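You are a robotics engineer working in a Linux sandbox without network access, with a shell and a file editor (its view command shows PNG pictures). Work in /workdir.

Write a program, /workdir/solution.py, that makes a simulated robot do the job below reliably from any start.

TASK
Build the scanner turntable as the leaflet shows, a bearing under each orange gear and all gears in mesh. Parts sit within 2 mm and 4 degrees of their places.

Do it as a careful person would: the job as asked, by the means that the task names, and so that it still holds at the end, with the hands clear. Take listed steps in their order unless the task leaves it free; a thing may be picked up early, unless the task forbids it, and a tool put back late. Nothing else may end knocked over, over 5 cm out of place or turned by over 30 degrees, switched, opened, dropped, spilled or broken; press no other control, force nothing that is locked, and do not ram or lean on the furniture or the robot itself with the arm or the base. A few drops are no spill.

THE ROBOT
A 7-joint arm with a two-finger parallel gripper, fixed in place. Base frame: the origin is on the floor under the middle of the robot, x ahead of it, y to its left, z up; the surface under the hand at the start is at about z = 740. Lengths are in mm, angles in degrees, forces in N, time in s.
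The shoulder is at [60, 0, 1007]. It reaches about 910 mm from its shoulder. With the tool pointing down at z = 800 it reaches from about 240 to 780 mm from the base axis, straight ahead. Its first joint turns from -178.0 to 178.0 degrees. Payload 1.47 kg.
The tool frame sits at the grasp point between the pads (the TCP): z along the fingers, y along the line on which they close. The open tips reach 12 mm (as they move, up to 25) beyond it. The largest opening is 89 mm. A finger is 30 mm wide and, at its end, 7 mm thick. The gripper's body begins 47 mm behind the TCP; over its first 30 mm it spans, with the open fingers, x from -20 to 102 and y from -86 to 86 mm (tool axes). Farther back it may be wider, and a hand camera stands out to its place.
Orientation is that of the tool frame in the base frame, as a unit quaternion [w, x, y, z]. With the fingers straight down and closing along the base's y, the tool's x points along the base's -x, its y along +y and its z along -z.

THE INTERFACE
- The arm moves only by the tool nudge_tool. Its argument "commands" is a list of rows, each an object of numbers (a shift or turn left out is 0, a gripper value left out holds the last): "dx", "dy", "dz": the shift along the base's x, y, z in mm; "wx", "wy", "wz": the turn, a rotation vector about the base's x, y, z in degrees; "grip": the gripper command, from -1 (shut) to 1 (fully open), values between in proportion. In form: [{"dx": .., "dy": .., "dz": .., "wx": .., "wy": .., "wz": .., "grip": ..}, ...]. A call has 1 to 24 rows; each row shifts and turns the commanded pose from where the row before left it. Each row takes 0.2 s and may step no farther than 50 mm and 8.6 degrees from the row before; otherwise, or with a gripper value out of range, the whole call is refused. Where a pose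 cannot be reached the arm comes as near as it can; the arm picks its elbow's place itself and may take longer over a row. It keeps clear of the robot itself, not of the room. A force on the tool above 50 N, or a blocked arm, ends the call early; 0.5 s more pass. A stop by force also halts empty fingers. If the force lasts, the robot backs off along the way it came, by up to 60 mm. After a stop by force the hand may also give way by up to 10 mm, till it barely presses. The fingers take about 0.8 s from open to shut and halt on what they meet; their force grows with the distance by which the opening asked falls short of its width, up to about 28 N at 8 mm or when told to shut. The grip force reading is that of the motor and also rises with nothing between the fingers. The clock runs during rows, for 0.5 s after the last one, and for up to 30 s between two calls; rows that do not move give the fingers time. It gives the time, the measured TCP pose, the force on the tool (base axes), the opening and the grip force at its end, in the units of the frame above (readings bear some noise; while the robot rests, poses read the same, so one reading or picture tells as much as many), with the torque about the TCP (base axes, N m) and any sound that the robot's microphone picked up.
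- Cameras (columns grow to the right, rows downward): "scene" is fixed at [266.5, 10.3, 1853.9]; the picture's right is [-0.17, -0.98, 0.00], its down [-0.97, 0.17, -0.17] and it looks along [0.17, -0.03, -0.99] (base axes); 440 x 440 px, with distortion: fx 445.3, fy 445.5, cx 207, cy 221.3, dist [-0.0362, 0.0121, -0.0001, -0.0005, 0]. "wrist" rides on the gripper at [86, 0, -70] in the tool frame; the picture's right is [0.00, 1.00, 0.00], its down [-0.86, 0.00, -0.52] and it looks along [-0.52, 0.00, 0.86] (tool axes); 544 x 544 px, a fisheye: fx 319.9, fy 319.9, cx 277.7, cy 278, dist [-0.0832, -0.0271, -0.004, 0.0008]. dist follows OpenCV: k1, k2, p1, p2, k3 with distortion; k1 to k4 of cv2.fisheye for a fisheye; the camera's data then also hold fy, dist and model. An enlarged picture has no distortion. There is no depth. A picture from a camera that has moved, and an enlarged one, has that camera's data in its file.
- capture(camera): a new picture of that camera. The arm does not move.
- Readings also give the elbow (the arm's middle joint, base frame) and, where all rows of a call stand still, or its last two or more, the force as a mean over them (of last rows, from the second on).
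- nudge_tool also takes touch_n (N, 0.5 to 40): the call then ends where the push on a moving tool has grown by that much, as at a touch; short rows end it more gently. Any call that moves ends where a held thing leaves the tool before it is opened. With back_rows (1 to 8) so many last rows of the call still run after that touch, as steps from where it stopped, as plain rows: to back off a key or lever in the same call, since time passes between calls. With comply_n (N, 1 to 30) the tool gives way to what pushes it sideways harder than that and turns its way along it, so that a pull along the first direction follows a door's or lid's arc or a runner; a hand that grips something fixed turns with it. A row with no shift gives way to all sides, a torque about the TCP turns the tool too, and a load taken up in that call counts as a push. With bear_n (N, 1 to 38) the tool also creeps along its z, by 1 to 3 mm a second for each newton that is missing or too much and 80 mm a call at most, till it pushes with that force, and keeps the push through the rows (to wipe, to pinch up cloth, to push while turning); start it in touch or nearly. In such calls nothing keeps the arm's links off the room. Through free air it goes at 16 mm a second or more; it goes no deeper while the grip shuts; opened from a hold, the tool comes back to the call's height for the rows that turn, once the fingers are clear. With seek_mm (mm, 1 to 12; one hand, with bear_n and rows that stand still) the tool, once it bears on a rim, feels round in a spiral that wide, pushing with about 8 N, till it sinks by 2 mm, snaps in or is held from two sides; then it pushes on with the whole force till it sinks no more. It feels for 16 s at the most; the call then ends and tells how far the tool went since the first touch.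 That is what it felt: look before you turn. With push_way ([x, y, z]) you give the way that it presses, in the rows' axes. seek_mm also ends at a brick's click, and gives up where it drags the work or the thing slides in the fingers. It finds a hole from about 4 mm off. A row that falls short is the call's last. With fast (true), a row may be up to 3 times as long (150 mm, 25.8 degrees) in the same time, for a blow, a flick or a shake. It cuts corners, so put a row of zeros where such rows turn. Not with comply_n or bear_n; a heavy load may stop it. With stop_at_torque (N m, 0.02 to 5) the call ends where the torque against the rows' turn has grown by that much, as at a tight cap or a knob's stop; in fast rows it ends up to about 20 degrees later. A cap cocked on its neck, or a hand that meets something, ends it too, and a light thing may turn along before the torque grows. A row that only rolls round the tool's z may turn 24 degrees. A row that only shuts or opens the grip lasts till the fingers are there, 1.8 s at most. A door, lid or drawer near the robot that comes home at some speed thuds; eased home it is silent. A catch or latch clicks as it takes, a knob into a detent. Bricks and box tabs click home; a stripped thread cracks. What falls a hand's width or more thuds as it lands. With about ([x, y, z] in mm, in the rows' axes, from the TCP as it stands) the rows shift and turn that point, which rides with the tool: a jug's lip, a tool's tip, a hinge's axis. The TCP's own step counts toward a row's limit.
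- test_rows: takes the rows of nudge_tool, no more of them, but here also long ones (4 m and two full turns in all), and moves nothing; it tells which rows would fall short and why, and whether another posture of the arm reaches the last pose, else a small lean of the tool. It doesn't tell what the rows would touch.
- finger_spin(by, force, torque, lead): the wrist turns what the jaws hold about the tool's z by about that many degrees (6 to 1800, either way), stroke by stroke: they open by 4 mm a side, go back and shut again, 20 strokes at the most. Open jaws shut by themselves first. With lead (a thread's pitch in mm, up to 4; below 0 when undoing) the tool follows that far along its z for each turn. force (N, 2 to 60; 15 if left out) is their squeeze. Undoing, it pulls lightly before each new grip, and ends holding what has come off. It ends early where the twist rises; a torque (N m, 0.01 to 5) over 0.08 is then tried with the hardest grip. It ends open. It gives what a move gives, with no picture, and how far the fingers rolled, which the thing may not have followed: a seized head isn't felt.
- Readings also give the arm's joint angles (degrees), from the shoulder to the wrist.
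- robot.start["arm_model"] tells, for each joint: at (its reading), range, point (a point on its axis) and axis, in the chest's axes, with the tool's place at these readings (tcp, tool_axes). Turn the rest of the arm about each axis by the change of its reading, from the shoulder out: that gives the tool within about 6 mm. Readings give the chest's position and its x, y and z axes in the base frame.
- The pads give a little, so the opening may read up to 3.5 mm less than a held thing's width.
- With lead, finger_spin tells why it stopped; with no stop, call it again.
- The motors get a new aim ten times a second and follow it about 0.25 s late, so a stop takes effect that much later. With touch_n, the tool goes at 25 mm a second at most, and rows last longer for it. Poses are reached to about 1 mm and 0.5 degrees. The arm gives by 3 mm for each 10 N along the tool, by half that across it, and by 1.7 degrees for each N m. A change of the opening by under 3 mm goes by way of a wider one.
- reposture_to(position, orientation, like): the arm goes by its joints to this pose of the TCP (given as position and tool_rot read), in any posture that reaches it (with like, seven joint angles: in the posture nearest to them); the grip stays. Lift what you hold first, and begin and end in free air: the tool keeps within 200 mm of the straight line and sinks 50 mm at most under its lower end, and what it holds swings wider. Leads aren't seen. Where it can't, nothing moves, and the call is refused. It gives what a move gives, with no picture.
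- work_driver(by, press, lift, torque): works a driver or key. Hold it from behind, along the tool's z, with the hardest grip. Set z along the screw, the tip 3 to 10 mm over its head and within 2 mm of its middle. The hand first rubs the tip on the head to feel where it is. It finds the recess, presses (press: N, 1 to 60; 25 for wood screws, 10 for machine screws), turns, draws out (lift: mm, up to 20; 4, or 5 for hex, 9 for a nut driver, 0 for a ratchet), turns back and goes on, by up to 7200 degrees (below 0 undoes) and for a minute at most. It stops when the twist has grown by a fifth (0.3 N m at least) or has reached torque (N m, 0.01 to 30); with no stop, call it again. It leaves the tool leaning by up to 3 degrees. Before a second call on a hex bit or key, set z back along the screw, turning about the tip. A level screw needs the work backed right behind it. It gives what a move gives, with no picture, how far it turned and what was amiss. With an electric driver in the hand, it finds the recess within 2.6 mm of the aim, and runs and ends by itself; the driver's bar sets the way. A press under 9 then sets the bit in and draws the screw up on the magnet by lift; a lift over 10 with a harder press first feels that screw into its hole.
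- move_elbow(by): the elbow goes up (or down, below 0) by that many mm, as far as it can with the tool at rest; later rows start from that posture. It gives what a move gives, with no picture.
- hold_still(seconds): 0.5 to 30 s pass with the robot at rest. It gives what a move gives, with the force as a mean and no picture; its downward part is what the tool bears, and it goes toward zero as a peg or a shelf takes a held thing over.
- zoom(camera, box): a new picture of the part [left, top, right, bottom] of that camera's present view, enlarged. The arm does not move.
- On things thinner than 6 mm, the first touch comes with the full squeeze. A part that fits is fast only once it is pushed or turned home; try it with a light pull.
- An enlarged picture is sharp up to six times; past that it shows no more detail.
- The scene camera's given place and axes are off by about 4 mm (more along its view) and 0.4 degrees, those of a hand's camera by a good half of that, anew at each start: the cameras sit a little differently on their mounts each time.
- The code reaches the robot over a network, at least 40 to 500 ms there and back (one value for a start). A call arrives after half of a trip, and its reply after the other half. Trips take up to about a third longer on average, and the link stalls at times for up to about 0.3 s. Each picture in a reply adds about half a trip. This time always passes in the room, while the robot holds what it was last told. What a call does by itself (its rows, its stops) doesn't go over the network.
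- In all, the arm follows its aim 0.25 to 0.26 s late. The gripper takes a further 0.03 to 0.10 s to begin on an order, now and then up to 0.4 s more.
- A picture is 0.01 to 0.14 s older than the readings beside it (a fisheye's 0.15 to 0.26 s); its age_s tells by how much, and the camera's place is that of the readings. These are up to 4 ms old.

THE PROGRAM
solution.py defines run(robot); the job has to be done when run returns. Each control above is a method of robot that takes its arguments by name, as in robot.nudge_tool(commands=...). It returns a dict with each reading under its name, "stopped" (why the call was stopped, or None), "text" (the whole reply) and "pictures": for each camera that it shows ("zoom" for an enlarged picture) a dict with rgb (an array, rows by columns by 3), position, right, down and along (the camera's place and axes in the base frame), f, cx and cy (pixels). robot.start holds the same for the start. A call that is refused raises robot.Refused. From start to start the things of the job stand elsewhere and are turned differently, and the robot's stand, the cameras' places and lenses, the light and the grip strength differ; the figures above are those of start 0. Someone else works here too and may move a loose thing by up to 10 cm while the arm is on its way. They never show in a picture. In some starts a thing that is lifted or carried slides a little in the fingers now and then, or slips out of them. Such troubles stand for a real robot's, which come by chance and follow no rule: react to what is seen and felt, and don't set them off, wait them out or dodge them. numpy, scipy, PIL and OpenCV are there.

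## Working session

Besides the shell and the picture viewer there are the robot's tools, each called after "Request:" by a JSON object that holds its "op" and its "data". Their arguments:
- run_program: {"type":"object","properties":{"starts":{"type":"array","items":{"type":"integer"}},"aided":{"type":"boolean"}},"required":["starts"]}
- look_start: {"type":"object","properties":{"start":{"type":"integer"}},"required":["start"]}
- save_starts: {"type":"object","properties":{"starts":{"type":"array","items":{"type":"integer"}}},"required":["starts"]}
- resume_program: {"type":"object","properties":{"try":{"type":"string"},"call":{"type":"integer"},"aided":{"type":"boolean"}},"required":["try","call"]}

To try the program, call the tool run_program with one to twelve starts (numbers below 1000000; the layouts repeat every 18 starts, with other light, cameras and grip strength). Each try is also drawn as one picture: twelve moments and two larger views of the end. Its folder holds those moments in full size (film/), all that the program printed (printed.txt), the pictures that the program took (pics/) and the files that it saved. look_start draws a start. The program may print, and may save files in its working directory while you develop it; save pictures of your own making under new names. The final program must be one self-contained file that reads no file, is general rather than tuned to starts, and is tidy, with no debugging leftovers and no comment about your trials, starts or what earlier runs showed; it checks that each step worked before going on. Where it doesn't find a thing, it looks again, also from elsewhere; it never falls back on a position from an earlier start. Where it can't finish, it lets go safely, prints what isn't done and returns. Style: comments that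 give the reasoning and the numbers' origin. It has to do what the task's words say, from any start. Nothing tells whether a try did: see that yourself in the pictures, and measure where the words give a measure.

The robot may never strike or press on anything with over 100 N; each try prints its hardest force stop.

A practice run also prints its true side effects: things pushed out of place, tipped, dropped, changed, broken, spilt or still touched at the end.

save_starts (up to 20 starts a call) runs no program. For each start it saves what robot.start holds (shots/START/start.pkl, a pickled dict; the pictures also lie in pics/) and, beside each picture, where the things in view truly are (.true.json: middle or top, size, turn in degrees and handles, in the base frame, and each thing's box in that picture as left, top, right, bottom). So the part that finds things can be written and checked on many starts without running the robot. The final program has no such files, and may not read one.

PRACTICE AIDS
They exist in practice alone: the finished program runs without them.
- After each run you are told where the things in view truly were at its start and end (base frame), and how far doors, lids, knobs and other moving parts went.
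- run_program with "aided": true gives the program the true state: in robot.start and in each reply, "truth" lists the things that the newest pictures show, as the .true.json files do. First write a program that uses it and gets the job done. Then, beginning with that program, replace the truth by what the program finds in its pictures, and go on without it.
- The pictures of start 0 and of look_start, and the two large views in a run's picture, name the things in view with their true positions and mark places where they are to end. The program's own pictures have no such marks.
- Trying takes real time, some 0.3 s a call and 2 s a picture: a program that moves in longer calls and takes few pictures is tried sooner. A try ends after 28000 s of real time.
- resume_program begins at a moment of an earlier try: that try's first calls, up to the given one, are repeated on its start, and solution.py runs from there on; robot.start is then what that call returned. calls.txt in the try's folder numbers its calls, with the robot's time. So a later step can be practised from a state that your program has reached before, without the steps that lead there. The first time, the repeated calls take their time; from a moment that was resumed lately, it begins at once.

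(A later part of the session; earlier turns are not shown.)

```bash
cd /workdir && cat src/a_head.py src/b_geom.py src/c_kit.py src/d_vision.py
```

```text
"""Builds the scanner turntable in the leaflet's order: three bearings, sun, three
planets, ring, keeper, platter.

Every part has a small solid model whose outline is fitted to the wrist camera's
pictures. The held part and its seat are measured from the same pose of the arm just
before they are joined, so the camera's mounting error and a slide in the fingers both
drop out. Parts are lowered by touch and looked at again after the hand has let go.
Lengths are in mm, angles in degrees, forces in N; a pose is a 4 x 4 matrix.
"""
from contextlib import suppress
from dataclasses import dataclass
from typing import Callable

import cv2
import numpy as np
from scipy.optimize import least_squares
from scipy.spatial.transform import Rotation


class Setback(Exception):
    """A step did not work out; it may be worth another attempt."""


class Slipped(Setback):
    """The fingers no longer hold the part."""


class Stuck(Exception):
    """The hand cannot move without dragging the work along."""


# ------------------------------------------------------------------------- geometry

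def pose(xyz=(0, 0, 0), yaw=0.0, rotvec=None):
    """A pose from a place and either a turn about z or a rotation vector."""
    T = np.eye(4)
    turn = (0, 0, yaw) if rotvec is None else rotvec
    T[:3, :3] = Rotation.from_rotvec(turn, degrees=True).as_matrix()
    T[:3, 3] = xyz
    return T


def inv(T):
    return np.linalg.inv(T)


def apply(T, points):
    return np.asarray(points, float) @ T[:3, :3].T + T[:3, 3]


def shifted(T, by):
    """The pose moved along the base frame's axes."""
    return pose(by) @ T


def at_height(T, z):
    return shifted(T, (0, 0, z - T[2, 3]))


def rotvec_of(T):
    return Rotation.from_matrix(T[:3, :3]).as_rotvec(degrees=True)


def bearing_of(v):
    return float(np.degrees(np.arctan2(v[1], v[0])))


def yaw_of(T):
    return bearing_of(T[:2, 0])


def tilt_of(T):
    """How far the pose's z axis is from the vertical, up or down."""
    return float(np.degrees(np.arccos(min(1.0, abs(T[2, 2])))))


def wrap(angle, period=360.0):
    return (angle + period / 2) % period - period / 2


def polar(radius, angle, z=0.0):
    a = np.radians(angle)
    return np.array([radius * np.cos(a), radius * np.sin(a), z])


def apart(A, B):
    """The level distance between two poses."""
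    return float(np.linalg.norm(A[:2, 3] - B[:2, 3]))


# -------------------------------------------------------------------------- the kit
# Sizes are measured from close-ups. A part's frame is in the middle of its underside.

TABLE = 740.0               # the work surface, from the robot's description
BASE_RADIUS = 70.0
DECK = 34.0                 # over the table: the base's top face, on which the ring rests,
WASHER = 35.5               # the washers that carry the bearings,
GEAR_LEVEL = 36.0           # the underside of sun and planets,
SHOULDER = 50.0             # the step in each pin that carries the keeper,
PIN_TOP = 60.0              # and the pins' tips
MODULE = 2.5                # a gear's pitch diameter for each of its teeth
SUN_TEETH, PLANET_TEETH, RING_TEETH = 12, 15, 42
PIN_CIRCLE = MODULE * (SUN_TEETH + PLANET_TEETH) / 2
PINS = [polar(PIN_CIRCLE, 120 * k) for k in range(3)]
MIDDLE = np.zeros(3)


# A tone turns colour logarithms into one number that is higher on a part than around it.
# Most are clipped so that shading within the part makes no edge.

def red(c):
    return np.clip(c[..., 0] - c[..., 1], 0.0, 1.0)


def warm(c):
    burnt = 2.7 * (c[..., 0] - np.log(190))     # in a glare the gears burn out to white
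    return np.clip(np.maximum(c[..., 0] - c[..., 2], burnt), 0.0, 0.9)


def blue(c):
    burnt = 2.7 * (c[..., 2] - np.log(215))     # and so does the ring
    return np.clip(c[..., 2] - c[..., 1] + np.maximum(burnt, 0), 0.0, 0.5)


def white(c):
    return c.min(axis=-1)


def black(c):
    return -c[..., 1]


def not_green(c):
    return np.minimum((c[..., 0] + c[..., 2]) / 2 - c[..., 1], 0.1)


MISTAKABLE = {red: (red, warm), warm: (warm,), blue: (), white: (white,), not_green: (white, blue)}


def lathe(profile, sides=32, at=MIDDLE):
    """The corners of a convex solid of revolution; profile lists (radius, height)."""
    return np.array([polar(r, 360 * k / sides, z) for r, z in profile for k in range(sides)]) + at


def around(solid, count):
    return [apply(pose(yaw=360 * k / count), solid) for k in range(count)]


def hoop(profile, sides):
    """A hollow solid of revolution, as convex segments."""
    return around([polar(r, a, z) for r, z in profile for a in (0, 360 / sides)], sides)


def block(xs, ys, zs):
    return np.array([(x, y, z) for x in xs for y in ys for z in zs], float)


def teeth(count, flank, ridge_end, height):
    """Teeth with flanks of (radius, half width); their last 2 mm taper to a ridge."""
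    ridge = [block([r], (-0.35, 0.35), (0, height)) for r in (flank[0][0], ridge_end)]
    return around(np.vstack([block([r], (-w, w), (2, height - 2)) for r, w in flank] + ridge), count)


@dataclass(eq=False)
class Shape:
    """What is looked for in a picture: a union of convex solids of one tone."""
    solids: list
    tone: Callable
    face: float             # the height at which most of its outline lies
    period: float = 0.0     # it looks the same after this turn; 0 if it is round
    screens: tuple = ()     # solids that may stand in front of it

    @property
    def extent(self):
        return max(np.hypot(s[:, 0], s[:, 1]).max() for s in self.solids)

    def turns(self, spacing):
        """The turns worth trying, so that its rim moves by spacing from one to the next."""
        count = max(1, int(np.ceil(np.radians(self.period) * self.extent / spacing)))
        return [pose(yaw=wrap(self.period * k / count, self.period or 360)) for k in range(count)]


@dataclass(eq=False)
class Kind:
    """A sort of part: how it looks, how it is gripped and where it goes."""
    name: str
    radius: float
    height: float
    shape: Shape                # for measuring it
    rough: Shape = None         # for spotting it from afar, if shape is too fine for that
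    hollow: bool = False        # whether one can see through it
    rolls: bool = False         # whether a fall may leave it on its rim or on its back
    drums: tuple = ()           # the room it takes: (inner radius, outer radius, height)
    places: tuple = (MIDDLE,)   # its seats on the base
    seat: float = 0.0           # the height of its underside there, over the table
    entry: float = 0.0          # the height at which it first meets what guides it
    grip_width: float = 0.0
    grip_height: float = 1.0    # of the fingertips over its underside
    grip_corner: float = 0.0    # how far it sits from the pads' middle, towards the camera
    grip_offset: float = 0.0    # of the grip's middle from its own,
    grip_lines: tuple = tuple(range(0, 360, 10))    # in one of these directions,
    grip_turns: tuple = (90, -90)                   # with the camera turned this far from it
    release: float = 8.0        # how much wider the fingers open in its seat
    glide: float = 0.0          # the last of the way, which it slides down by itself

    def __post_init__(self):
        self.rough = self.rough or self.shape
        self.drums = self.drums or ((-np.inf, self.radius, self.height),)
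        self.middle = np.array([0, 0, self.height / 2])
        self.overturned = pose(2 * self.middle, rotvec=(180, 0, 0))
        self.body = (self.shape.solids if self.hollow
                     else [lathe([(self.radius, 0), (self.radius, self.height)])])


def spur_gear(count):
    """Sun and planets have the same tooth, given here from the pitch circle."""
    pitch = MODULE * count / 2
    flank = [(pitch + r, w) for r, w in ((-3.25, 2.25), (-0.85, 2.1), (0.7, 1.6), (2.25, 0.62))]
    return Shape([lathe([(pitch - 2.95, 0), (pitch - 2.95, 14)], 48)]
                 + teeth(count, flank, pitch + 0.55, 14), warm, 10, 360 / count)


POSTS = ([lathe([(4, WASHER), (4, SHOULDER), (3, PIN_TOP - 1)], 12, p) for p in PINS]
         + [lathe([(4, WASHER), (4, 48)], 12)])
BASE = Kind("base", BASE_RADIUS, DECK,
            Shape([lathe([(BASE_RADIUS, DECK - 2)], 64)], not_green, DECK - 2))
WASHERS = [Kind("washer", r, 0, Shape([lathe([(r, 0)], 24)], white, 0), places=places, seat=seat)
           for r, places, seat in ((6, PINS, WASHER), (9, [MIDDLE], GEAR_LEVEL))]
# Steel mirrors the mat, so a bearing is measured by its red seal.
BEARING = Kind("bearing", 11, 7, Shape(hoop([(6.15, 7), (9.35, 7)], 36), red, 7), rolls=True,
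               places=PINS, seat=WASHER, entry=PIN_TOP, grip_width=22)
# The sun is gripped across two gaps, and off centre, so that the fingers pass the pins. They
# stop over the bearings, with the sun half way down its shaft.
SUN = Kind("sun gear", 17.3, 14, spur_gear(SUN_TEETH), rolls=True, seat=GEAR_LEVEL, entry=49,
           grip_width=33.5, grip_corner=7, grip_lines=range(15, 360, 30), release=6, glide=6.5)
# With an odd count of teeth, one pad bears on a tooth and the other across a gap.
PLANET = Kind("planet gear", 21, 14, spur_gear(PLANET_TEETH), rolls=True,
              places=PINS, seat=GEAR_LEVEL, entry=52,
              grip_width=41.6, grip_lines=range(0, 360, 12), release=6)
# The ring is wider than the gripper opens: its wall is pinched, above the teeth.
RING = Kind("ring gear", 61, 30,
            Shape(hoop([(55.1, 0), (61, 0), (61, 28.6), (59.6, 30), (55.1, 30)], 2 * RING_TEETH)
                  + teeth(RING_TEETH, [(55.4, 3.5), (52.6, 2.3), (50.2, 0.9)], 51.8, 16.5),
                  blue, 15, 360 / RING_TEETH),
            hollow=True, drums=((55.1, 61, 30), (50.2, 61, 16.5)), seat=DECK, entry=50,
            grip_width=7.3, grip_height=18.5, grip_offset=57.3)
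# The keeper is pinched across one boss: a finger beyond a boss would rub on the ring.
KEEPER = Kind("keeper", 42, 9,
              Shape([lathe([(12, 0), (12, 8.5)])] + [lathe([(8, 0), (8, 9)], 24, p) for p in PINS]
                    + around(block((0, 30), (-6, 6), (0, 8.5)), 3), white, 7, 120),
              hollow=True, seat=SHOULDER, entry=PIN_TOP, grip_width=16,
              grip_offset=PIN_CIRCLE - 3, grip_lines=(0, 120, 240), grip_turns=(180,), release=6)
# The platter is measured by its 44 printed rings. Its skirt goes 8 mm down over the ring.
KNOB = [lathe([(12, 12), (12, 36)], 16)]
PLATTER = Kind("platter", 67, 12,
               Shape([lathe([(3.15, 12)], 16, polar(r, 360 * k / n))
                      for r, n in ((23.4, 8), (39, 12), (54.6, 24)) for k in range(n)],
                     black, 12, 90, KNOB),
               rough=Shape([lathe([(67, 0), (67, 12)], 48)], white, 12, screens=KNOB),
               drums=((-np.inf, 67, 12), (-np.inf, 12, 36)),
               seat=DECK + 30 - 8, entry=DECK + 30, grip_width=24, grip_height=16)
KINDS = (PLATTER, BASE, RING, KEEPER, BEARING, SUN, PLANET)     # the easiest to spot first
LEAFLET_ORDER = (BEARING, SUN, PLANET, RING, KEEPER, PLATTER)


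@dataclass(eq=False)
class Part:
    kind: Kind
    pose: np.ndarray        # in the frame of what carries it: robot, tool or turntable

    def solids(self, frame=np.eye(4)):
        return [apply(frame @ self.pose, s) for s in self.kind.body]

    def drums(self, frame=np.eye(4)):
        """The room it takes, as upright (x, y, inner radius, outer radius, top)."""
        T = frame @ self.pose
        x, y, _ = apply(T, self.kind.middle)
        return [(x, y, inner, outer, T[2, 3] + max(top * T[2, 2], 0) + outer * np.hypot(*T[:2, 2]))
                for inner, outer, top in self.kind.drums]


# --------------------------------------------------------------------------- vision

LENS_RIM = 60       # degrees off its axis beyond which the fisheye is black
FAINT_EDGE = 0.06   # a step in tone that grain and shading do not reach
SURROUND = 4.0      # the width of background that a shape is compared with


class View:
    """One picture with its camera; mount corrects the camera's given pose."""

    def __init__(self, picture, mount=None):
        self.lens = picture
        self.given = pose(picture["position"])
        axes = np.array([picture["right"], picture["down"], picture["along"]]).T
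        self.given[:3, :3] = Rotation.from_matrix(axes).as_matrix()
        self.pose = self.given if mount is None else self.given @ mount
        self.size = picture["rgb"].shape[0]
        rgb = cv2.GaussianBlur(np.asarray(picture["rgb"], np.float32), (0, 0), 0.8)
        # In logarithms a change of light or colour cast is a mere offset. The added
        # 20 grey levels keep the grain of dark places from counting as colour.
        self.logs = np.log(rgb + 20)

    def project(self, points):
        """Base frame points to pixels; what lies behind the lens goes far outside."""
        x, y, z = apply(inv(self.pose), np.atleast_2d(points)).T
        model, k = self.lens.get("model"), self.lens.get("dist")
        r = np.hypot(x, y) + 1e-9
        off_axis = np.arctan2(r, z)
        if model == "fisheye":
            scale = off_axis * np.polyval([*k[::-1], 1], off_axis ** 2) / r
        else:
            scale = 1 / np.maximum(z, 1e-3)
            if model == "radial":       # its tangential terms are under a tenth of a pixel
                scale = scale * np.polyval([k[4], k[1], k[0], 1], (r * scale) ** 2)
        f = self.lens["f"]
        uv = np.c_[f * x * scale + self.lens["cx"],
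                   self.lens.get("fy", f) * y * scale + self.lens["cy"]]
        uv[off_axis > np.radians(LENS_RIM)] = -1e4
        return uv

    def inside(self, uv, margin=0):
        return np.all((uv >= margin) & (uv <= self.size - 1 - margin), axis=-1)

    def sample(self, uv):
        """The colour logarithms at a two-dimensional array of pixels."""
        return cv2.remap(self.logs, uv.astype(np.float32), None, cv2.INTER_LINEAR,
                         borderMode=cv2.BORDER_REPLICATE)

    def mask(self, solids):
        """The pixels that some solids cover, and two more all round."""
        corners = each_solid(solids, self.project) if len(solids) else []
        return cv2.dilate(paint(self.size, corners), np.ones((5, 5)))

    def pixel_mm(self, point):
        """How many mm a pixel spans at that point."""
        ends = self.project([point, point + self.pose[:3, 0]])
        return 1 / max(np.linalg.norm(ends[1] - ends[0]), 1e-3)

    def flat(self, plane, half, step, hidden=None):
        """The picture laid onto the xy plane of a pose: colours, and where they are valid."""
        ticks = np.arange(-round(half / step), round(half / step) + 1) * step
        x, y = np.meshgrid(ticks, ticks)
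        uv = self.project(apply(plane, np.c_[x.ravel(), y.ravel(), np.zeros(x.size)]))
        uv = np.float32(uv).reshape(*x.shape, 2)
        valid = self.inside(uv)
        if hidden is not None:
            valid &= cv2.remap(hidden, uv, None, cv2.INTER_NEAREST) == 0
        return self.sample(uv), valid


def paint(size, polygons):
    """A mask of the convex hulls of some sets of pixels."""
    mask = np.zeros((size, size), np.uint8)
    for uv in polygons:
        if uv.min() > -5e3:
            cv2.fillConvexPoly(mask, cv2.convexHull(np.int32(np.round(uv * 16))), 1, shift=4)
    return mask


def each_solid(solids, mapping):
    """Maps the corners of all solids in one go and splits them up again."""
    return np.split(mapping(np.vstack(solids)), np.cumsum([len(s) for s in solids])[:-1])


def outline(view, shape, T, hidden):
    """Points on the shape's visible outline (in its own frame), their outward normals
    in the picture, and the length of outline that each stands for."""
    corners = each_solid(shape.solids, lambda p: view.project(apply(T, p)))
    sides = []
    for solid, uv in zip(shape.solids, corners):
        if uv.min() > -5e3:
            a = cv2.convexHull(np.float32(uv), returnPoints=False).ravel()
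            b = np.roll(a, -1)
            sides.append(np.c_[solid[a], solid[b], uv[b] - uv[a]])
    if not sides:
        return np.zeros((0, 3)), np.zeros((0, 2)), np.zeros(0)
    sides = np.vstack(sides)
    length = np.hypot(sides[:, 6], sides[:, 7]) + 1e-9
    count = np.ceil(length / 4).astype(int)         # a point to every four pixels
    along = np.concatenate([(np.arange(n) + 0.5) / n for n in count])[:, None]
    sides, length, count = (np.repeat(v, count, axis=0) for v in (sides, length, count))
    points = sides[:, :3] * (1 - along) + sides[:, 3:6] * along
    normals = np.c_[sides[:, 7], -sides[:, 6]] / length[:, None]
    beside = view.project(apply(T, points)) + 2 * normals
    keep = view.inside(beside, 4)
    col, row = np.round(beside[keep]).astype(int).T
    keep[keep] = (paint(view.size, corners) | hidden)[row, col] == 0
    return points[keep], normals[keep], (length / count)[keep]


def edge_offsets(view, tone, uv, normals, reach):
    """Along each normal, how many pixels out the tone falls most steeply, and by how much."""
    steps = np.arange(-np.ceil(reach) - 2, np.ceil(reach) + 3)
    values = tone(view.sample(uv[:, None] + steps[None, :, None] * normals[:, None]))
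    fall, steps = values[:, :-2] - values[:, 2:], steps[1:-1]
    best = 1 + np.argmax((fall * np.exp(-0.5 * (steps / reach) ** 2))[:, 1:-1], axis=1)
    before, peak, after = (fall[np.arange(len(uv)), best + k] for k in (-1, 0, 1))
    between = 0.5 * (after - before) / np.maximum(2 * peak - before - after, 1e-6)
    return steps[best] + np.clip(between, -1, 1), np.maximum(peak, 0)


def fit(view, shape, start, slack, hiders=(), reaches=(2.5, 1.5, 1.0, 0.6, 0.6)):
    """Fits a shape's outline to the edges in a picture, searched within shrinking reaches.

    slack is how far the pose may stray from start: three shifts and three turns in its
    own axes. hiders are solids in front of it, in the base frame. Gives the pose and the
    share of the outline that then lies on an edge of the right colour."""
    slack = np.array([*slack, 0.7])     # the seventh unknown: blur widens an outline by ~0.7 px
    hidden = view.mask([*hiders, *(apply(start, s) for s in shape.screens)])
    pixel = view.pixel_mm(start[:3, 3])
    x, share = np.zeros(7), 0.0

    def moved(x):
        return start @ pose(x[:3], rotvec=x[3:6])

    for reach in np.maximum(np.divide(reaches, pixel), 2.5):
        points, normals, length = outline(view, shape, moved(x), hidden)
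        if len(points) < 12:
            return start, 0.0
        uv = view.project(apply(moved(x), points))
        miss, fall = edge_offsets(view, shape.tone, uv + x[6] * normals, normals, reach)
        slope = np.ones((len(uv), 7))
        for k in range(6):
            nudged = view.project(apply(moved(x + 0.01 * np.eye(7)[k]), points))
            slope[:, k] = np.sum((nudged - uv) * normals, axis=1) / 0.01
        clear = np.clip(fall / max(0.5 * np.percentile(fall, 70), FAINT_EDGE), 0, 1) ** 2
        step = np.zeros(7)
        for _ in range(4):              # reweighted, so that stray edges lose their say
            w = clear * length / 4 / (1 + ((miss - slope @ step) / (0.3 * reach)) ** 2) ** 2
            step = np.linalg.solve((slope.T * w) @ slope + np.diag(slack ** -2.0),
                                   (slope.T * w) @ miss - x / slack ** 2)
        # Less outline than the shape is wide proves little, however well it fits.
        agreed = np.sum(length * clear * (abs(miss) < max(1.2, 0.35 / pixel)))
        x, share = x + step, agreed / max(np.sum(length), 2 * shape.extent / pixel)
    return moved(x), share


def stencil(shape, T, plane, eye, step):
    """The shape at T, and its screens, as an eye sees them against a plane, centred on
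    the plane's origin."""
    eye = apply(inv(plane), eye)

    def cast(points):
        p = apply(inv(plane) @ T, points)
        return (eye + (p - eye) * (eye[2] / (eye[2] - p[:, 2:])))[:, :2] / step

    shadows = each_solid(shape.solids, cast)
    half = int(max(abs(s).max() for s in shadows) + SURROUND / step) + 1
    size = 2 * half + 1

    def smooth(shadows):
        fine = paint(3 * size, [(s + half) * 3 + 1 for s in shadows])
        return cv2.resize(np.float32(fine), (size, size), interpolation=cv2.INTER_AREA)

    return smooth(shadows), smooth(each_solid(shape.screens, cast) if shape.screens else [])


def likeness(tones, valid, template, screened, step):
    """Normalised correlation at each shift, over what is valid of the shape and a band
    around it. A faint or mostly hidden pattern scores low however well it fits."""
    band = cv2.distanceTransform(np.uint8(template < 0.5), cv2.DIST_L2, 3) <= SURROUND / step
    weight = band * (1 - screened) / max(np.sum(band * (1 - screened)), 1)
    tones = tones - tones.mean()

    def total(of_picture, of_template):
        return cv2.matchTemplate(np.float32(valid * of_picture), np.float32(weight * of_template),
                                 cv2.TM_CCORR)

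    seen = np.maximum(total(1, 1), 0.01)
    tone, fill = total(tones, 1) / seen, total(1, template) / seen
    contrast = np.maximum(total(1, template ** 2) / seen - fill ** 2, 0.02)
    spread = np.maximum(total(tones ** 2, 1) / seen - tone ** 2, 0) + 4 * FAINT_EDGE ** 2 * contrast
    return (total(tones, template) / seen - tone * fill) / np.sqrt(spread * contrast) * np.minimum(2 * seen, 1)


def slide(view, shape, guesses, reach, hiders=()):
    """Slides each guessed pose, up to reach in the first one's plane, to where it is
    likeliest; gives each with its score."""
    step = max(0.3 + shape.extent / 150, view.pixel_mm(guesses[0][:3, 3]))
    plane, spare = guesses[0] @ pose((0, 0, shape.face)), int(reach / step) + 1
    if plane[2, 2] < 0.8:       # so steep a plane might be seen edge-on
        plane = pose(plane[:3, 3])
    stencils = [stencil(shape, T, plane, view.pose[:3, 3], step) for T in guesses]
    widest = max(len(template) for template, _ in stencils) // 2
    colours, valid = view.flat(plane, (widest + spare) * step, step, view.mask(hiders))
    tones, found = shape.tone(colours), []
    for T, (template, screened) in zip(guesses, stencils):
        cut = slice(widest - len(template) // 2, len(tones) - widest + len(template) // 2)
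        scores = likeness(tones[cut, cut], valid[cut, cut], template, screened, step)
        _, score, _, (col, row) = cv2.minMaxLoc(scores)
        found.append((shifted(T, plane[:3, :2] @ [col - spare, row - spare] * step), score))
    return found


def match(view, shape, guesses, reach, hiders=()):
    return max(slide(view, shape, guesses, reach, hiders), key=lambda found: found[1])[0]


def spot(view, shape, centre, half, count, hidden):
    """The likeliest places of a shape that stands level at the height of centre, up to
    half away from it."""
    step = max(0.8, shape.extent / 30)
    plane = pose(centre) @ pose((0, 0, shape.face))
    colours, valid = view.flat(plane, half + shape.extent + SURROUND, step, hidden)
    tones, overhead, scores = shape.tone(colours), apply(plane, (0, 0, 1e5)), []
    for turn in shape.turns(6):
        template, screened = stencil(shape, pose(centre) @ turn, plane, overhead, step)
        scores.append(np.pad(likeness(tones, valid, template, screened, step), len(template) // 2))
    best, found = np.max(scores, axis=0), []
    for _ in range(count):
        _, score, _, cell = cv2.minMaxLoc(best)
        cv2.circle(best, cell, int(1.5 * shape.extent / step), 0, -1)
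        found.append((pose(centre) @ pose([*(np.subtract(cell, len(best) // 2) * step), 0]), score))
    return found
```

```bash
cd /workdir && cat src/e_arm.py src/f_eyes.py
```

```text
# -------------------------------------------------------------------------- the arm

DOWN = pose(rotvec=(180, 0, 0))     # fingers down, the wrist camera on the side of +x
ARM_ROOT = np.array([60.0, 0.0, 1007.0])
FULL_OPENING = 88.8


def tip_depth(opening):
    """How far the fingertips reach beyond the TCP; the linkage swings them out as they
    close. Found by touching the table at these openings."""
    return float(np.interp(opening, (0, 8, 22, 33, 44, 58, 71, 89),
                           (24.4, 25, 25.3, 24.7, 23.5, 21.4, 18.5, 12.3)))


def finger_solids(opening):
    """Both fingers in the tool's frame: a thin blade, twice as thick from 18 mm up."""
    tip, pad = tip_depth(opening), opening / 2
    return [block((-15, 15), (side * pad, side * (pad + thick)), (tip - low, tip - high))
            for side in (-1, 1) for thick, low, high in ((7, 0, 18), (14, 18, 45))]


def hand_points(opening):
    """Points on the hand's underside, in the tool's frame: the fingers' edges, the
    knuckles and camera block that the robot's description gives, and the wrist's back."""
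    tip, pad = tip_depth(opening), opening / 2
    fingers = [block(np.linspace(-15, 15, 7), (-pad - out, pad + out), [tip - up])
               for up in range(0, 41, 5)
               for out in np.linspace(0, np.interp(up, (0, 10, 18, 40), (7, 11, 14, 30)), 3)]
    return np.vstack(fingers + [block((-20, 10, 40), (-86, -43, 0, 43, 86), [-47]),
                                block((70, 102), (-25, 0, 25), [-47]),
                                block([-50], (-40, 0, 40), (-100, -140, -180))])


def heading(point):
    """The direction in which the arm points to get there."""
    return bearing_of(np.asarray(point)[:2] - ARM_ROOT[:2])


def attitude(T):
    """A tool pose's lean (a level rotation vector) and yaw. The yaw is unwrapped about
    the arm's heading, where joint 7 reads zero, so that a blend of two attitudes never
    takes that joint through its end."""
    lean = Rotation.align_vectors([T[:3, 2]], [(0, 0, -1)])[0].as_rotvec(degrees=True)
    ahead = heading(T[:3, 3])
    return np.array([*lean[:2], ahead + wrap(yaw_of(pose(rotvec=-lean) @ T) - ahead)])


def blend(A, B, part):
    """The tool pose that lies that part of the straight way from A to B."""
    v = np.r_[A[:3, 3], attitude(A)] * (1 - part) + np.r_[B[:3, 3], attitude(B)] * part
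    return pose(v[:3], rotvec=(v[3], v[4], 0)) @ pose(yaw=v[5]) @ DOWN


def wrist_turn(T):
    return attitude(T)[2] - heading(T[:3, 3])


def twist(A, B):
    return abs(wrist_turn(A) - wrist_turn(B))


def close_by(A, B):
    """Whether two tool poses differ by little but their height."""
    return apart(A, B) < 10 and abs(attitude(A) - attitude(B)).max() < 20


def reachable(T):
    """By the arm's model, the wrist is 247 mm behind the TCP and 76 mm aside, and the
    straight arm is 649 mm long; joint 7 ends at 175. Both get a margin."""
    flange = T[:3, 3] - 247 * T[:3, 2] - ARM_ROOT
    along = flange @ T[:3, 2]
    across = np.linalg.norm(flange - along * T[:3, 2])
    return 150 < np.hypot(along, across - 76) < 638 and abs(wrist_turn(T)) < 163


class Arm:
    """Moves the tool to absolute poses by means of relative rows."""

    def __init__(self, robot):
        self.robot = robot
        self.held = None        # the width of what the fingers hold
        self.squeezing = False
        self.read(robot.start)
        self.aim = self.pose    # where the rows so far have sent the tool

    def read(self, reply):
        w, x, y, z = reply["tool_rot"]
        self.pose = pose(reply["position"],
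                         rotvec=Rotation.from_quat([x, y, z, w]).as_rotvec(degrees=True))
        self.force = np.array(reply["ft_force"], float)
        self.opening = reply["width"]
        self.joints = reply["joint angles"]

    def send(self, rows, **options):
        reply = self.robot.nudge_tool(commands=rows, **options)
        self.read(reply)
        return reply["stopped"]

    def check_hold(self):
        if self.held and self.opening < self.held - 3.5:    # the pads give by up to 3.5 mm
            self.held = None
            raise Slipped("the part slipped out of the fingers")

    def contorted(self):
        """Leaning the hand can flip the wrist into a posture that soon runs out of room."""
        return abs(self.joints[4]) > 70

    def unwind(self, target):
        """Goes by the joints into the plain posture: elbow up, joint 7 mid-range."""
        with suppress(Setback):
            self.rise_to(TABLE + 200)       # the tool may sink by 50 on the way
        x, y, z, w = Rotation.from_matrix(target[:3, :3]).as_quat()
        try:
            self.read(self.robot.reposture_to(
                position=target[:3, 3].tolist(), orientation=[w, x, y, z],
                like=[heading(target[:3, 3]), -10, 0, 110, 0, 75, 0]))
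            self.aim = target
        except self.robot.Refused:
            self.move(target)

    def follow(self, path, touch):
        """Sends the tool along some poses, a row to each; tells why it stopped, if it did."""
        rows = [dict(zip(("dx", "dy", "dz", "wx", "wy", "wz"),
                         map(float, [*(b - a)[:3, 3], *rotvec_of(b @ inv(a))])))
                for a, b in zip([self.aim, *path], path)]
        options = {"touch_n": touch} if touch else {}
        stopped = None
        while rows and not stopped:
            stopped, rows = self.send(rows[:24], **options), rows[24:]
        return stopped

    def move(self, target, step=40.0, touch=None, rest=0):
        """Goes straight to target, step mm to a row, and then rests for some rows.
        With touch it stops at a push of that many N, and tells whether it did."""
        origin = self.aim
        begin, end = (np.r_[T[:3, 3], attitude(T)] for T in (origin, target))
        way = end - begin
        count = int(np.ceil(max(np.linalg.norm(way[:3]) / step, np.linalg.norm(way[3:]) / 7, 1)))
        stopped = self.follow([blend(origin, target, min(k / count, 1))
                               for k in range(1, count + rest + 1)], touch)
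        self.aim = target
        if stopped:     # the robot's aim is then as far along the way as the tool got
            got = np.r_[self.pose[:3, 3], attitude(self.pose)] - begin
            self.aim = blend(origin, target, np.clip(got @ way / max(way @ way, 1e-9), -1, 1))
        error = inv(self.aim) @ self.pose
        miss = np.linalg.norm(error[:3, 3])
        short = miss > 10 or np.linalg.norm(rotvec_of(error)) > 3
        if short:
            self.aim = self.pose
        elif not stopped and np.linalg.norm(self.force) < 3:
            # Landings scatter by about 0.8 mm; what is beyond that is drift, and will stay.
            trim = 1 - 0.8 / max(miss, 1.1)
            self.aim = self.aim @ pose(trim * error[:3, 3], rotvec=trim * rotvec_of(error))
        if stopped and self.held:
            self.rest(3)    # emptied fingers need a moment to shut
        self.check_hold()
        if short or (stopped and not touch):
            raise Setback(f"the arm did not get there ({stopped or 'out of reach'})")
        return bool(stopped)

    def centre_on(self, target, within):
        """Trims away what a move has left of a sideways miss."""
        for _ in range(10):
            if apart(self.pose, target) > within:
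                dx, dy = 0.8 * (target - self.pose)[:2, 3]
                self.send([{"dx": float(dx), "dy": float(dy)}])
                self.aim = shifted(self.aim, (*(target - self.aim)[:2, 3], 0))
                self.check_hold()

    def wiggle(self, radius):
        """Bears down (2.5 mm of the arm's give is 8 N) and goes once round a small circle,
        which frees a part that has caught on a chamfer."""
        pressed = shifted(self.aim, (0, 0, -2.5))
        circle = [shifted(pressed, polar(radius, angle)) for angle in range(0, 361, 45)]
        stopped = self.follow([pressed, *circle, pressed], touch=25)
        self.aim = self.pose if stopped else pressed
        self.check_hold()

    def rest(self, rows):
        """Stands still; the force is then a mean over those rows."""
        self.send([{}] * rows)

    def rise_to(self, z, step=20.0):
        if self.aim[2, 3] < z - 1:
            self.move(at_height(self.aim, z), step)

    def open(self, opening):
        if self.squeezing or abs(opening - self.opening) > 2:
            self.held, self.squeezing = None, False
            self.send([{"grip": float(np.clip(2 * opening / FULL_OPENING - 1, -1, 1))}])

    def comes_free(self):
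        """Lifts the hand a little. If the weight shows that the turntable (6.5 N) comes along,
        and not just a part (1 N at most), sets it back."""
        low = self.aim
        self.move(shifted(low, (0, 0, 12)), 4, touch=10, rest=4)
        free = self.force[2] > -3
        if not free:
            self.move(low, 4, touch=15)
        return free

    def let_go(self, wider):
        """Opens by that much and draws the fingers out, at another opening if they wedge."""
        for opening in self.opening + wider * np.array([1, 1 / 3, 2]):
            self.open(opening)
            if self.comes_free():
                return
        raise Stuck("the fingers are caught")

    def shut(self):
        self.squeezing = True
        self.send([{"grip": -1}])

    def fingers(self):
        return [apply(self.pose, s) for s in finger_solids(self.opening)]


# ---------------------------------------------------------------------- the cameras

LEVEL = (3, 3, 1e-3, 1e-3, 1e-3, 5)     # the slack of a thing that keeps to its plane
FREE = (5, 5, 5, 5, 5, 5)
CONVINCING = 0.55       # a share of outline between the right thing's (0.8) and another's (0.3)


def sight(view, shape, guess, reach, hiders=()):
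    """The pose of a shape within reach of a guess, or None if it isn't there.

    One picture tells depth and tilt less well than the rest, so the guess's plane is
    kept unless the shape is clearly out of it."""
    start = match(view, shape, [guess @ turn for turn in shape.turns(2)], reach, hiders)
    free, share = fit(view, shape, start, FREE, hiders)
    if share < CONVINCING or not view.inside(view.project(free[:3, 3])):
        return None
    # The change of depth that would move the rim by a pixel, and the tilt that would.
    pixel = view.pixel_mm(free[:3, 3]) / shape.extent
    depth = pixel * np.linalg.norm(free[:3, 3] - view.pose[:3, 3])
    off = inv(start) @ free
    if abs(off[2, 3]) > max(0.8, depth) or tilt_of(off) > max(2, 3 * np.degrees(pixel)):
        return free
    return fit(view, shape, start, LEVEL, hiders)[0]


def facing(view, kind, T):
    """How squarely a part's top faces the camera, from 1 to -1."""
    ray = view.pose[:3, 3] - apply(T, kind.middle)
    return T[:3, 2] @ ray / np.linalg.norm(ray)


def shows_pocket(view, T):
    """A planet's top is plain; underneath, the rim of its 22 mm pocket casts shades."""
    spokes = np.array([view.project(apply(T, [polar(r, angle, PLANET.height) for r in range(8, 15)]))
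                       for angle in range(0, 360, 10)])
    return np.median(np.ptp(view.sample(spokes).mean(axis=2), axis=1)) > 0.08


def sight_part(view, kind, guess, reach, hiders):
    """Like sight, but also tells which way up a part that rolls is lying."""
    if kind.rolls and facing(view, kind, guess) < 0:
        guess = guess @ kind.overturned
    T = sight(view, kind.shape, guess, reach, hiders)
    if T is None:
        return None
    if T[2, 3] < TABLE + 2.5 and T[2, 2] > 0:      # nothing props a part up by so little
        T = pose((*T[:2, 3], TABLE), yaw_of(T))
    # Bearings, sun and keeper have the same outline and holes on both faces.
    overturned = shows_pocket(view, T) if kind is PLANET else T[2, 2] < 0
    return T @ kind.overturned if overturned else T


def tilts(steepest, spacing):
    """Turns that tip the z axis every way, about spacing apart."""
    return [pose(rotvec=polar(tilt, way)) for tilt in range(0, steepest + 1, spacing)
            for way in np.linspace(0, 360, 2 + int(360 * np.sin(np.radians(tilt)) / spacing))[1:]]


def crossing(eyes, points, weights):
    """The place nearest to the rays from some eyes through a point each."""
    rays = [(p - eye) / np.linalg.norm(p - eye) for eye, p in zip(eyes, points)]
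    across = [w * (np.eye(3) - np.outer(ray, ray)) for ray, w in zip(rays, weights)]
    return np.linalg.lstsq(sum(across), sum(A @ p for A, p in zip(across, points)), rcond=None)[0]


def tumbled(views, kind, middle):
    """The likeliest pose of a part that lies anyhow near a point, from several (view, hiders).

    Each tilt is slid into place in each picture. The rays through the best one cross at
    the part's middle, which gives the next and finer round its true scale."""
    axis, steepest = np.array([0, 0, 1]), 90 if kind.rolls else 60
    coarse, near = steepest // 3, kind.radius / 3
    rise = kind.radius      # at first it is taken to lean on its rim, which raises its middle
    for spacing, within, reach in ((coarse, 180, 25), (coarse, 180, 4 + near),
                                   (10, 25, near), (5, 8, near)):
        guesses = [pose(middle + (0, 0, rise * np.hypot(*tip[:2, 2]))) @ tip @ turn @ pose(-kind.middle)
                   for tip in tilts(steepest, spacing)
                   if abs(tip[:3, 2] @ axis) > np.cos(np.radians(within))
                   for turn in kind.rough.turns(kind.radius / 5)]
        slid = zip(*(slide(view, kind.rough, guesses, reach, hiders) for view, hiders in views))
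        poses, scores = zip(*max(slid, key=lambda found: sum(score for _, score in found)))
        points, axis, rise = [apply(T, kind.middle) for T in poses], poses[0][:3, 2], 0
        middle = crossing([view.pose[:3, 3] for view, _ in views], points, np.power(scores, 4))
        if max(scores) < 0.4 or not TABLE - 30 < middle[2] < TABLE + 110:
            return None
    return shifted(poses[0], middle - points[0])


class Eyes:
    def __init__(self, robot, arm):
        self.robot, self.arm = robot, arm
        self.lenses = {name: View(picture) for name, picture in robot.start["pictures"].items()}
        self.on_hand = inv(arm.pose) @ self.lenses["wrist"].given
        self.mounts = {name: np.eye(4) for name in self.lenses}

    def look(self, camera):
        return View(self.robot.capture(camera=camera)["pictures"][camera], self.mounts[camera])

    def closeup(self, T, radius, height, camera="wrist"):
        """An enlarged picture of an upright cylinder at the pose T."""
        lens = self.lenses[camera]
        given = self.arm.pose @ self.on_hand if camera == "wrist" else lens.given
        lens.pose = given @ self.mounts[camera]
        rays = apply(inv(lens.pose) @ T, lathe([(radius, 0), (radius, height)]))
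        slopes = np.clip(rays[:, :2] / np.maximum(rays[:, 2:], 1), -1.0, 1.0)
        middle = (slopes.max(axis=0) + slopes.min(axis=0)) / 2
        # No narrower than a sixth of the picture: past that there is no more detail.
        half = max(np.ptp(slopes, axis=0).max(), lens.size / 6 / lens.lens["f"]) / 2
        xs, ys = np.clip([middle - half, middle + half], -1.2, 1.2).T
        u, v = lens.project(apply(lens.pose, block(xs, ys, [1]))).T
        # The robot undistorts the box's corners, so ask for the box inside the window's.
        left, top = np.clip([max(u[0], u[1]), max(v[0], v[2])], 0, lens.size - 20)
        right, bottom = np.clip([min(u[2], u[3]), min(v[1], v[3])], [left + 20, top + 20], lens.size)
        reply = self.robot.zoom(camera=camera, box=[int(c) for c in (left, top, right, bottom)])
        return View(reply["pictures"]["zoom"], self.mounts[camera])

    def align_scene(self, view, platter):
        """Shifts the scene camera, which can be 20 mm off at the table, until it sees the
        platter in its known pose. Tells whether the platter showed."""
        seen, score = slide(view, PLATTER.rough, [platter], 30)[0]
        if score > 0.6:
            view.pose = shifted(view.pose, (platter - seen)[:3, 3])
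            self.mounts["scene"] = inv(view.given) @ view.pose
        return score > 0.6

    def adjust_mount(self, sightings):
        """Corrects the wrist camera's mount so that several sightings, (view, pose), of
        the platter agree with each other and lie on the table. Tells whether they do."""
        rim = lathe([(50, 0)], 4)

        def misses(x):
            mount, platter = pose(x[:3], rotvec=x[3:6]), pose((x[6], x[7], TABLE), rotvec=x[8:])
            return np.ravel([apply(view.given @ mount @ inv(view.pose) @ T, rim) - apply(platter, rim)
                             for view, T in sightings])

        # The given mount is good to about 2.5 mm and 0.25 degrees, a sighting to 0.3 mm.
        first = sightings[0][1]
        x = least_squares(lambda x: np.r_[misses(x) / 0.3, x[:3] / 2.5, x[3:6] / 0.25],
                          np.r_[np.zeros(6), first[:2, 3], rotvec_of(first)]).x
        agreed = abs(misses(x)).max() < 1.5
        if agreed:
            self.mounts["wrist"] = pose(x[:3], rotvec=x[3:6])
        return agreed
```

```bash
cd /workdir && cat src/g_bench.py
```

```text
# -------------------------------------------------------------------- the turntable

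class Turntable(Part):
    """The base with what is seated on it so far."""

    def __init__(self):
        super().__init__(BASE, np.eye(4))
        self.parts = []

    def seated(self, *kinds):
        return [part for part in self.parts if part.kind in kinds]

    def drums(self, frame=np.eye(4)):
        posts = [(*apply(self.pose, p)[:2], -np.inf, 4, TABLE + PIN_TOP) for p in PINS]
        shaft = (*self.pose[:2, 3], -np.inf, 4, TABLE + SUN.entry)
        return [*super().drums(), *posts, shaft,
                *(drum for part in self.parts for drum in part.drums(self.pose))]

    def landmarks(self):
        """What shows at the four posts (a gear, a bearing or the bare washer), and the keeper."""
        stack = [Part(kind, pose(place + (0, 0, kind.seat))) for kind in WASHERS
                 for place in kind.places] + self.seated(BEARING, SUN, PLANET)
        return [*{tuple(part.pose[:2, 3]): part for part in stack}.values(), *self.seated(KEEPER)]

    def screens(self, *parts):
        """The solids that may hide some of these parts, in the turntable's frame."""
        face = parts[0].kind.seat + parts[0].kind.shape.face
        solids = POSTS + [s for other in self.parts if other not in parts for s in other.solids()]
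        return [s for s in solids if s[:, 2].max() > face]

    def pattern(self):
        """The commonest sort of landmark as one shape, which tells the turntable's turn."""
        marks = self.landmarks()
        parts = max(([part for part in marks if part.kind.shape.tone is tone]
                     for tone in (warm, red, white)), key=len)
        kind = parts[0].kind
        return Shape([apply(part.pose, s) for part in parts for s in part.kind.shape.solids],
                     kind.shape.tone, kind.seat + kind.shape.face, 360, self.screens(*parts))

    def seats(self, kind, place):
        """The poses on the base in which a part fits at that place, its teeth in mesh."""
        period, turn = kind.shape.period, 0.0
        if kind is PLANET:
            # Where a sun tooth points at the pin, the planet turns a gap to it; from there
            # the two roll against each other in the ratio of their teeth.
            ray, sun = bearing_of(place), yaw_of(self.seated(SUN)[0].pose)
            turn = ray + 180 + period / 2 - (sun - ray) * SUN_TEETH / PLANET_TEETH
        elif kind is RING:
            # The same with each planet's outer teeth; the three answers are averaged.
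            turns = [ray + period / 2 + (yaw_of(planet.pose) - ray) * PLANET_TEETH / RING_TEETH
                     for planet in self.seated(PLANET) for ray in [bearing_of(planet.pose[:2, 3])]]
            turn = bearing_of(sum(polar(1, t * RING_TEETH) for t in turns)) / RING_TEETH
        elif kind is not KEEPER:
            period = 5      # any turn will do
        if kind is PLATTER:
            place = self.seated(RING)[0].pose[:3, 3] / 2    # between the axis and the ring's middle
        return [pose((*place[:2], kind.seat), turn + t) for t in np.arange(0, 359, period)]

    def measure(self, view, guess, hiders, needed=2):
        """The pose near guess that agrees best with the landmarks, or None if too few of
        them show. Also notes how far each gear has turned."""
        rows, misses = [(0, 0, 15)], [0]    # the turn's prior: a degree counts as 0.25 mm
        for part in self.landmarks():
            shape, expected = part.kind.shape, guess @ part.pose
            screens = [*hiders, *(apply(guess, s) for s in self.screens(part))]
            turns = shape.turns(3) if part.kind in (SUN, PLANET) else [np.eye(4)]
            T, share = max((fit(view, shape, expected @ turn, LEVEL, screens) for turn in turns),
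                           key=lambda found: found[1])
            if share > CONVINCING:
                trust = 0.4 if part.kind is PLANET else 1   # it has 0.5 mm of play on its bearing
                for point in PINS if part.kind is KEEPER else [MIDDLE]:
                    x, y, _ = apply(part.pose, point)
                    rows += [(trust, 0, -trust * y), (0, trust, trust * x)]
                    misses += list(trust * (apply(inv(guess) @ T, point)[:2] - (x, y)))
                if part.kind in (SUN, PLANET):
                    part.pose = pose(part.pose[:3, 3], yaw_of(inv(guess) @ T))
        (x, y, turn), *_ = np.linalg.lstsq(np.array(rows, float), misses, rcond=None)
        agreed = len(rows) > 2 * needed and abs(np.dot(rows, (x, y, turn)) - misses).max() < 1
        return guess @ pose((x, y, 0), np.degrees(turn)) if agreed else None


# ------------------------------------------------------------------------ the bench

FIELD = np.array([520.0, 50.0, TABLE])      # the middle of the area that the arm can work,
FIELD_HALF, FIELD_STEP = 560, 4             # half its side, and the grid of its map
HEADROOM = 14.0                             # between what is carried and what it passes over


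def lookout(radius, angle):
    """A tool pose for looking round, higher than the leaflet's 265 mm."""
    return at_height(pose(ARM_ROOT + polar(radius, angle), angle), TABLE + 310) @ DOWN


HOME = lookout(450, 5)


class Bench:
    """Knows where things are, looks for what is missing and keeps the hand off the rest."""

    def __init__(self, arm, eyes):
        self.arm, self.eyes = arm, eyes
        self.turntable = Turntable()
        self.lying = []         # the things whose place is known, the turntable among them
        self.carried = None
        self.glimpses = []      # (score, point) of what resembled a part, but needs a closer look
        self.doubted = []       # parts as they seemed to lie until the hand came near
        self.shunned = []       # tool poses in which something went wrong
        self.anchor = None      # the platter's exact pose, until the scene camera is set by it
        self.mat = self.room = None
        self.map_mat(eyes.lenses["scene"])

    # ---- finding things

    def of_kind(self, kind):
        return [part for part in self.lying if part.kind is kind]

    def missing(self, kind):
        in_hand = self.carried is not None and self.carried.kind is kind
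        return len(kind.places) - len(self.of_kind(kind) + self.turntable.seated(kind)) - in_hand

    def lookalikes(self, kind, but=None):
        """The known parts, loose or seated, that might be taken for one of this kind."""
        seated = [Part(part.kind, base.pose @ part.pose)
                  for base in self.of_kind(BASE) for part in base.parts]
        return [part for part in self.lying + seated
                if part is not but and part.kind.rough.tone in MISTAKABLE[kind.rough.tone]]

    def camouflage(self, kind, but=None):
        """The solids against which such a part shows no edge: for a gear, the other gears."""
        gears = self.lookalikes(kind, but) if kind.shape.tone is warm else []
        return [solid for gear in gears for solid in gear.solids()]

    def map_mat(self, view):
        """Where the mat (the largest green patch) shows, nothing stands. Gaps of a part's size
        are filled in; room is then the distance to its visible border, negative beyond it."""
        colours, valid = view.flat(pose(FIELD), FIELD_HALF, FIELD_STEP)
        green = cv2.medianBlur(np.uint8(valid & (not_green(colours) < -0.12)), 5)
        self.mat = green if self.mat is None else self.mat | green

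        def depth(mask):
            return cv2.distanceTransform(np.uint8(mask), cv2.DIST_L2, 5) * FIELD_STEP

        filled = depth(depth(np.pad(self.mat, 30) == 0) <= 100) > 100
        count, patches = cv2.connectedComponents(np.uint8(filled))
        filled = patches == max(range(1, count + 1), key=lambda k: np.sum(patches == k))
        self.room = (depth(filled) - depth(~filled))[30:-30, 30:-30]

    def examine(self, part, reach, camera="wrist"):
        """Takes a close-up of where a thing should be; gives its pose, or None."""
        kind, guess = part.kind, part.pose
        view = self.eyes.closeup(guess, kind.radius + reach, kind.height, camera)
        hiders = (self.hand() if camera == "wrist" else []) + self.camouflage(kind, but=part)
        if kind in (BASE, PLATTER):     # first the disc, then what is on it
            guess, reach = match(view, kind.rough, [guess], reach, hiders), 10
        if kind is BASE:
            pattern = self.turntable.pattern()
            guess = match(view, pattern, [guess @ turn for turn in pattern.turns(2)], reach, hiders)
            return self.turntable.measure(view, guess, hiders)
        if camera == "wrist":
            return sight_part(view, kind, guess, reach, hiders)
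        T = sight(view, kind.shape, guess, reach, hiders)       # too far off to tell the depth
        return None if T is None else pose((*T[:2, 3], guess[2, 3]), yaw_of(T))

    def is_new(self, view, kind, T):
        """Whether a sighting is more than a known part over again. Seated parts are known
        to a few pixels, loose ones perhaps only from afar."""
        known = self.lookalikes(kind)
        here, *others = view.project([apply(part.pose, (0, 0, part.kind.shape.face))
                                      for part in [Part(kind, T), *known]])
        loosely = 16 / view.pixel_mm(T[:3, 3])
        return all(np.linalg.norm(uv - here) > (loosely if part in self.lying else 6)
                   for uv, part in zip(others, known))

    def in_doubt(self, kind, T):
        return any(part.kind is kind and apart(part.pose, T) < 12 for part in self.doubted)

    def plausible(self, T):
        """A part may have rolled off the mat's side. What shows behind the mat, at the end
        of the arm's reach, are the leaflet's drawings."""
        distance = apart(T, pose(ARM_ROOT))
        return 200 < distance < 850 and self.room_at(T[:3, 3]) > (-100 if distance < 740 else 0)

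    def candidates(self, view, kind):
        """The likely places of such a thing, best first: on the table, and on top of the
        larger things, where a part may have fallen."""
        hidden = view.mask(self.camouflage(kind))
        spots = spot(view, kind.rough, FIELD, FIELD_HALF, 8, hidden)
        for x, y, _, outer, top in self.drums():
            if outer > 20 and kind is not BASE:
                spots += spot(view, kind.rough, (x, y, top), max(outer, 45), 4, hidden)
        return [(T, score) for T, score in sorted(spots, key=lambda s: -s[1])
                if score > 0.3 and self.plausible(T)]

    def search(self, camera, kinds):
        """Looks for missing things of these kinds in one picture and its close-ups."""
        view = self.eyes.look(camera)
        if camera == "scene":
            if self.anchor is not None and self.eyes.align_scene(view, self.anchor):
                self.anchor = None
            self.map_mat(view)
        for kind in filter(self.missing, kinds):
            failures = 0
            for guess, score in self.candidates(view, kind):
                if not self.missing(kind) or failures == 5 or not self.is_new(view, kind, guess):
                    continue
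                T = self.examine(Part(kind, guess), 12, camera)
                if T is None or tilt_of(T) > 10 or self.in_doubt(kind, T):
                    failures += 1
                    self.glimpses.append((score, apply(guess, kind.middle)))
                elif kind is BASE:
                    self.turntable.pose = T
                    self.lying.append(self.turntable)
                elif self.is_new(view, kind, T):
                    self.lying.append(Part(kind, T))

    def survey(self, kinds):
        """Looks from more and more places until no thing of these kinds is missing."""
        # The scene camera sees most with the arm swung away from it.
        aside = -55 if self.eyes.lenses["scene"].pose[1, 3] > 0 else 55
        for camera, radius, angle in (("scene", 420, aside), ("wrist", 560, 10), ("wrist", 560, 40),
                                      ("wrist", 560, -20), ("scene", 420, -aside), ("wrist", 400, 0)):
            if any(map(self.missing, kinds)):
                self.travel(lookout(radius, angle))
                self.search(camera, kinds)

    def walk_round(self, kind, middle):
        """Looks at a glimpse from three sides, for a part that is tilted or on its rim."""
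        views = []
        for turn in (-110, 0, 110):
            self.travel(self.drawn_in(pose((*middle[:2], TABLE + 150), heading(middle) + turn) @ DOWN))
            views.append((self.eyes.closeup(pose(middle - (0, 0, 10)), kind.radius + 25, 40),
                          self.hand() + self.camouflage(kind)))
        guess = tumbled(views, kind, middle)
        if guess is not None:
            views.sort(key=lambda seen: -abs(facing(seen[0], kind, guess)))
            poses = [sight_part(view, kind, guess, 4, hiders) for view, hiders in views]
            self.lying += [Part(kind, T) for T in poses if T is not None][:1]

    def hunt(self, kind):
        """Looks for a thing that has fallen or been moved: from here, from elsewhere, and
        at last closely at whatever resembled it."""
        self.glimpses, visited = [], []
        self.search("wrist", [kind])
        self.survey([kind])
        for _, middle in sorted(self.glimpses, key=lambda glimpse: -glimpse[0]):
            fresh = all(np.linalg.norm((middle - other)[:2]) > 25 for other in visited)
            if fresh and self.missing(kind) and kind is not BASE and len(visited) < 6:
                visited.append(middle)
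                self.walk_round(kind, middle)

    # ---- keeping clear

    def drums(self, but=None):
        return [drum for part in self.lying if part is not but for drum in part.drums()]

    def skyline(self, T, radius):
        """The height of the tallest thing within that distance of a pose."""
        return max([TABLE] + [top for x, y, _, outer, top in self.drums()
                              if apart(T, pose((x, y, 0))) < outer + radius])

    def clearing(self):
        """The point on the mat, in easy reach, that is farthest from everything."""
        def room(T):
            return min([self.room_at(T[:3, 3])[0] + 50]
                       + [apart(T, pose((x, y, 0))) - outer for x, y, _, outer, _ in self.drums()])

        return max((lookout(radius, angle) for radius in range(380, 541, 20)
                    for angle in range(-40, 51, 3)), key=room)[:3, 3]

    def hand(self):
        """The fingers and what they hold, as solids that hide things."""
        return self.arm.fingers() + (self.carried.solids(self.arm.pose) if self.carried else [])

    def hang(self, T):
        """How far the fingers and what they hold reach below the TCP in that pose."""
        solids = finger_solids(self.arm.opening) + (self.carried.solids() if self.carried else [])
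        return float(-(np.vstack(solids) @ T[2, :3]).min())

    def room_at(self, points):
        cells = (np.atleast_2d(points)[:, :2] - FIELD[:2] + FIELD_HALF) / FIELD_STEP
        col, row = np.clip(np.round(cells), 0, len(self.room) - 1).astype(int).T
        return self.room[row, col]

    def elbow_room(self, T):
        """How far the hand keeps inside the mat's visible border, beyond which the leaflet
        and the furniture stand."""
        return float(self.room_at(apply(T, hand_points(40))).min())

    def choose(self, poses, opening, margin=0.5, but=None):
        """The tool pose with the most room and the least twist, or None if none keeps the
        hand that far from the sides of things."""
        x, y, inner, outer, top = np.array(self.drums(but) + [(0, 0, -np.inf, np.inf, TABLE)]).T
        hand, best, lowest = hand_points(opening), None, np.inf
        for T in filter(reachable, poses):
            p = apply(T, hand)
            r = np.hypot(p[:, :1] - x, p[:, 1:2] - y)
            beside, over = np.maximum(inner - r, r - outer), p[:, 2:] - top
            if np.any((beside < margin) & (over < -1)):     # heights are only known to 1 mm
                continue
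            gaps = np.maximum(beside, over + 2).min(axis=0)
            cost = (np.sum(np.maximum(5 - gaps, 0) ** 3) / 2 + max(20 - self.elbow_room(T), 0) / 3
                    + abs(wrist_turn(T)) / 40 + np.sqrt(twist(T, self.arm.aim)) / 4
                    + 12 * sum(apart(T, bad) < 80 and twist(T, bad) < 45 for bad in self.shunned))
            if cost < lowest:
                best, lowest = T, cost
        return best

    def drawn_in(self, T):
        """The pose, drawn towards the robot until it is in reach and has room."""
        for _ in range(15):
            if (reachable(T) and self.elbow_room(T) > 0) or apart(T, pose(ARM_ROOT)) < 400:
                break
            T = shifted(T, polar(-20, heading(T[:3, 3])))
        return T

    def travel(self, target):
        """Goes up, across and down to target, and lets the arm settle for a picture."""
        arm, route = self.arm, [target]
        if apart(arm.aim, target) > 18 or abs(attitude(arm.aim) - attitude(target)).max() > 25:
            hang = max(self.hang(arm.aim), self.hang(target))
            top = max(TABLE + PIN_TOP, self.skyline(target, np.inf))
            up, over = (at_height(T, max(T[2, 3], top + HEADROOM + hang)) for T in (arm.aim, target))
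            room = [self.elbow_room(blend(up, over, part)) for part in np.linspace(0, 1, 13)]
            route = [up, over, target]
            if min(room) < min(0, room[0] - 3, room[-1] - 3):
                # The camera would sweep near the leaflet: turn it closer to the robot.
                route[1:1] = [shifted(T, polar(-np.clip(apart(T, pose(ARM_ROOT)) - 400, 0, 130),
                                               heading(T[:3, 3]))) for T in (up, over)]
        for T in route[:-1]:
            if min(np.abs(T - arm.aim).max(), np.abs(T - target).max()) > 0.5:
                arm.move(T, 30)
        arm.move(target, 30, rest=2)
```

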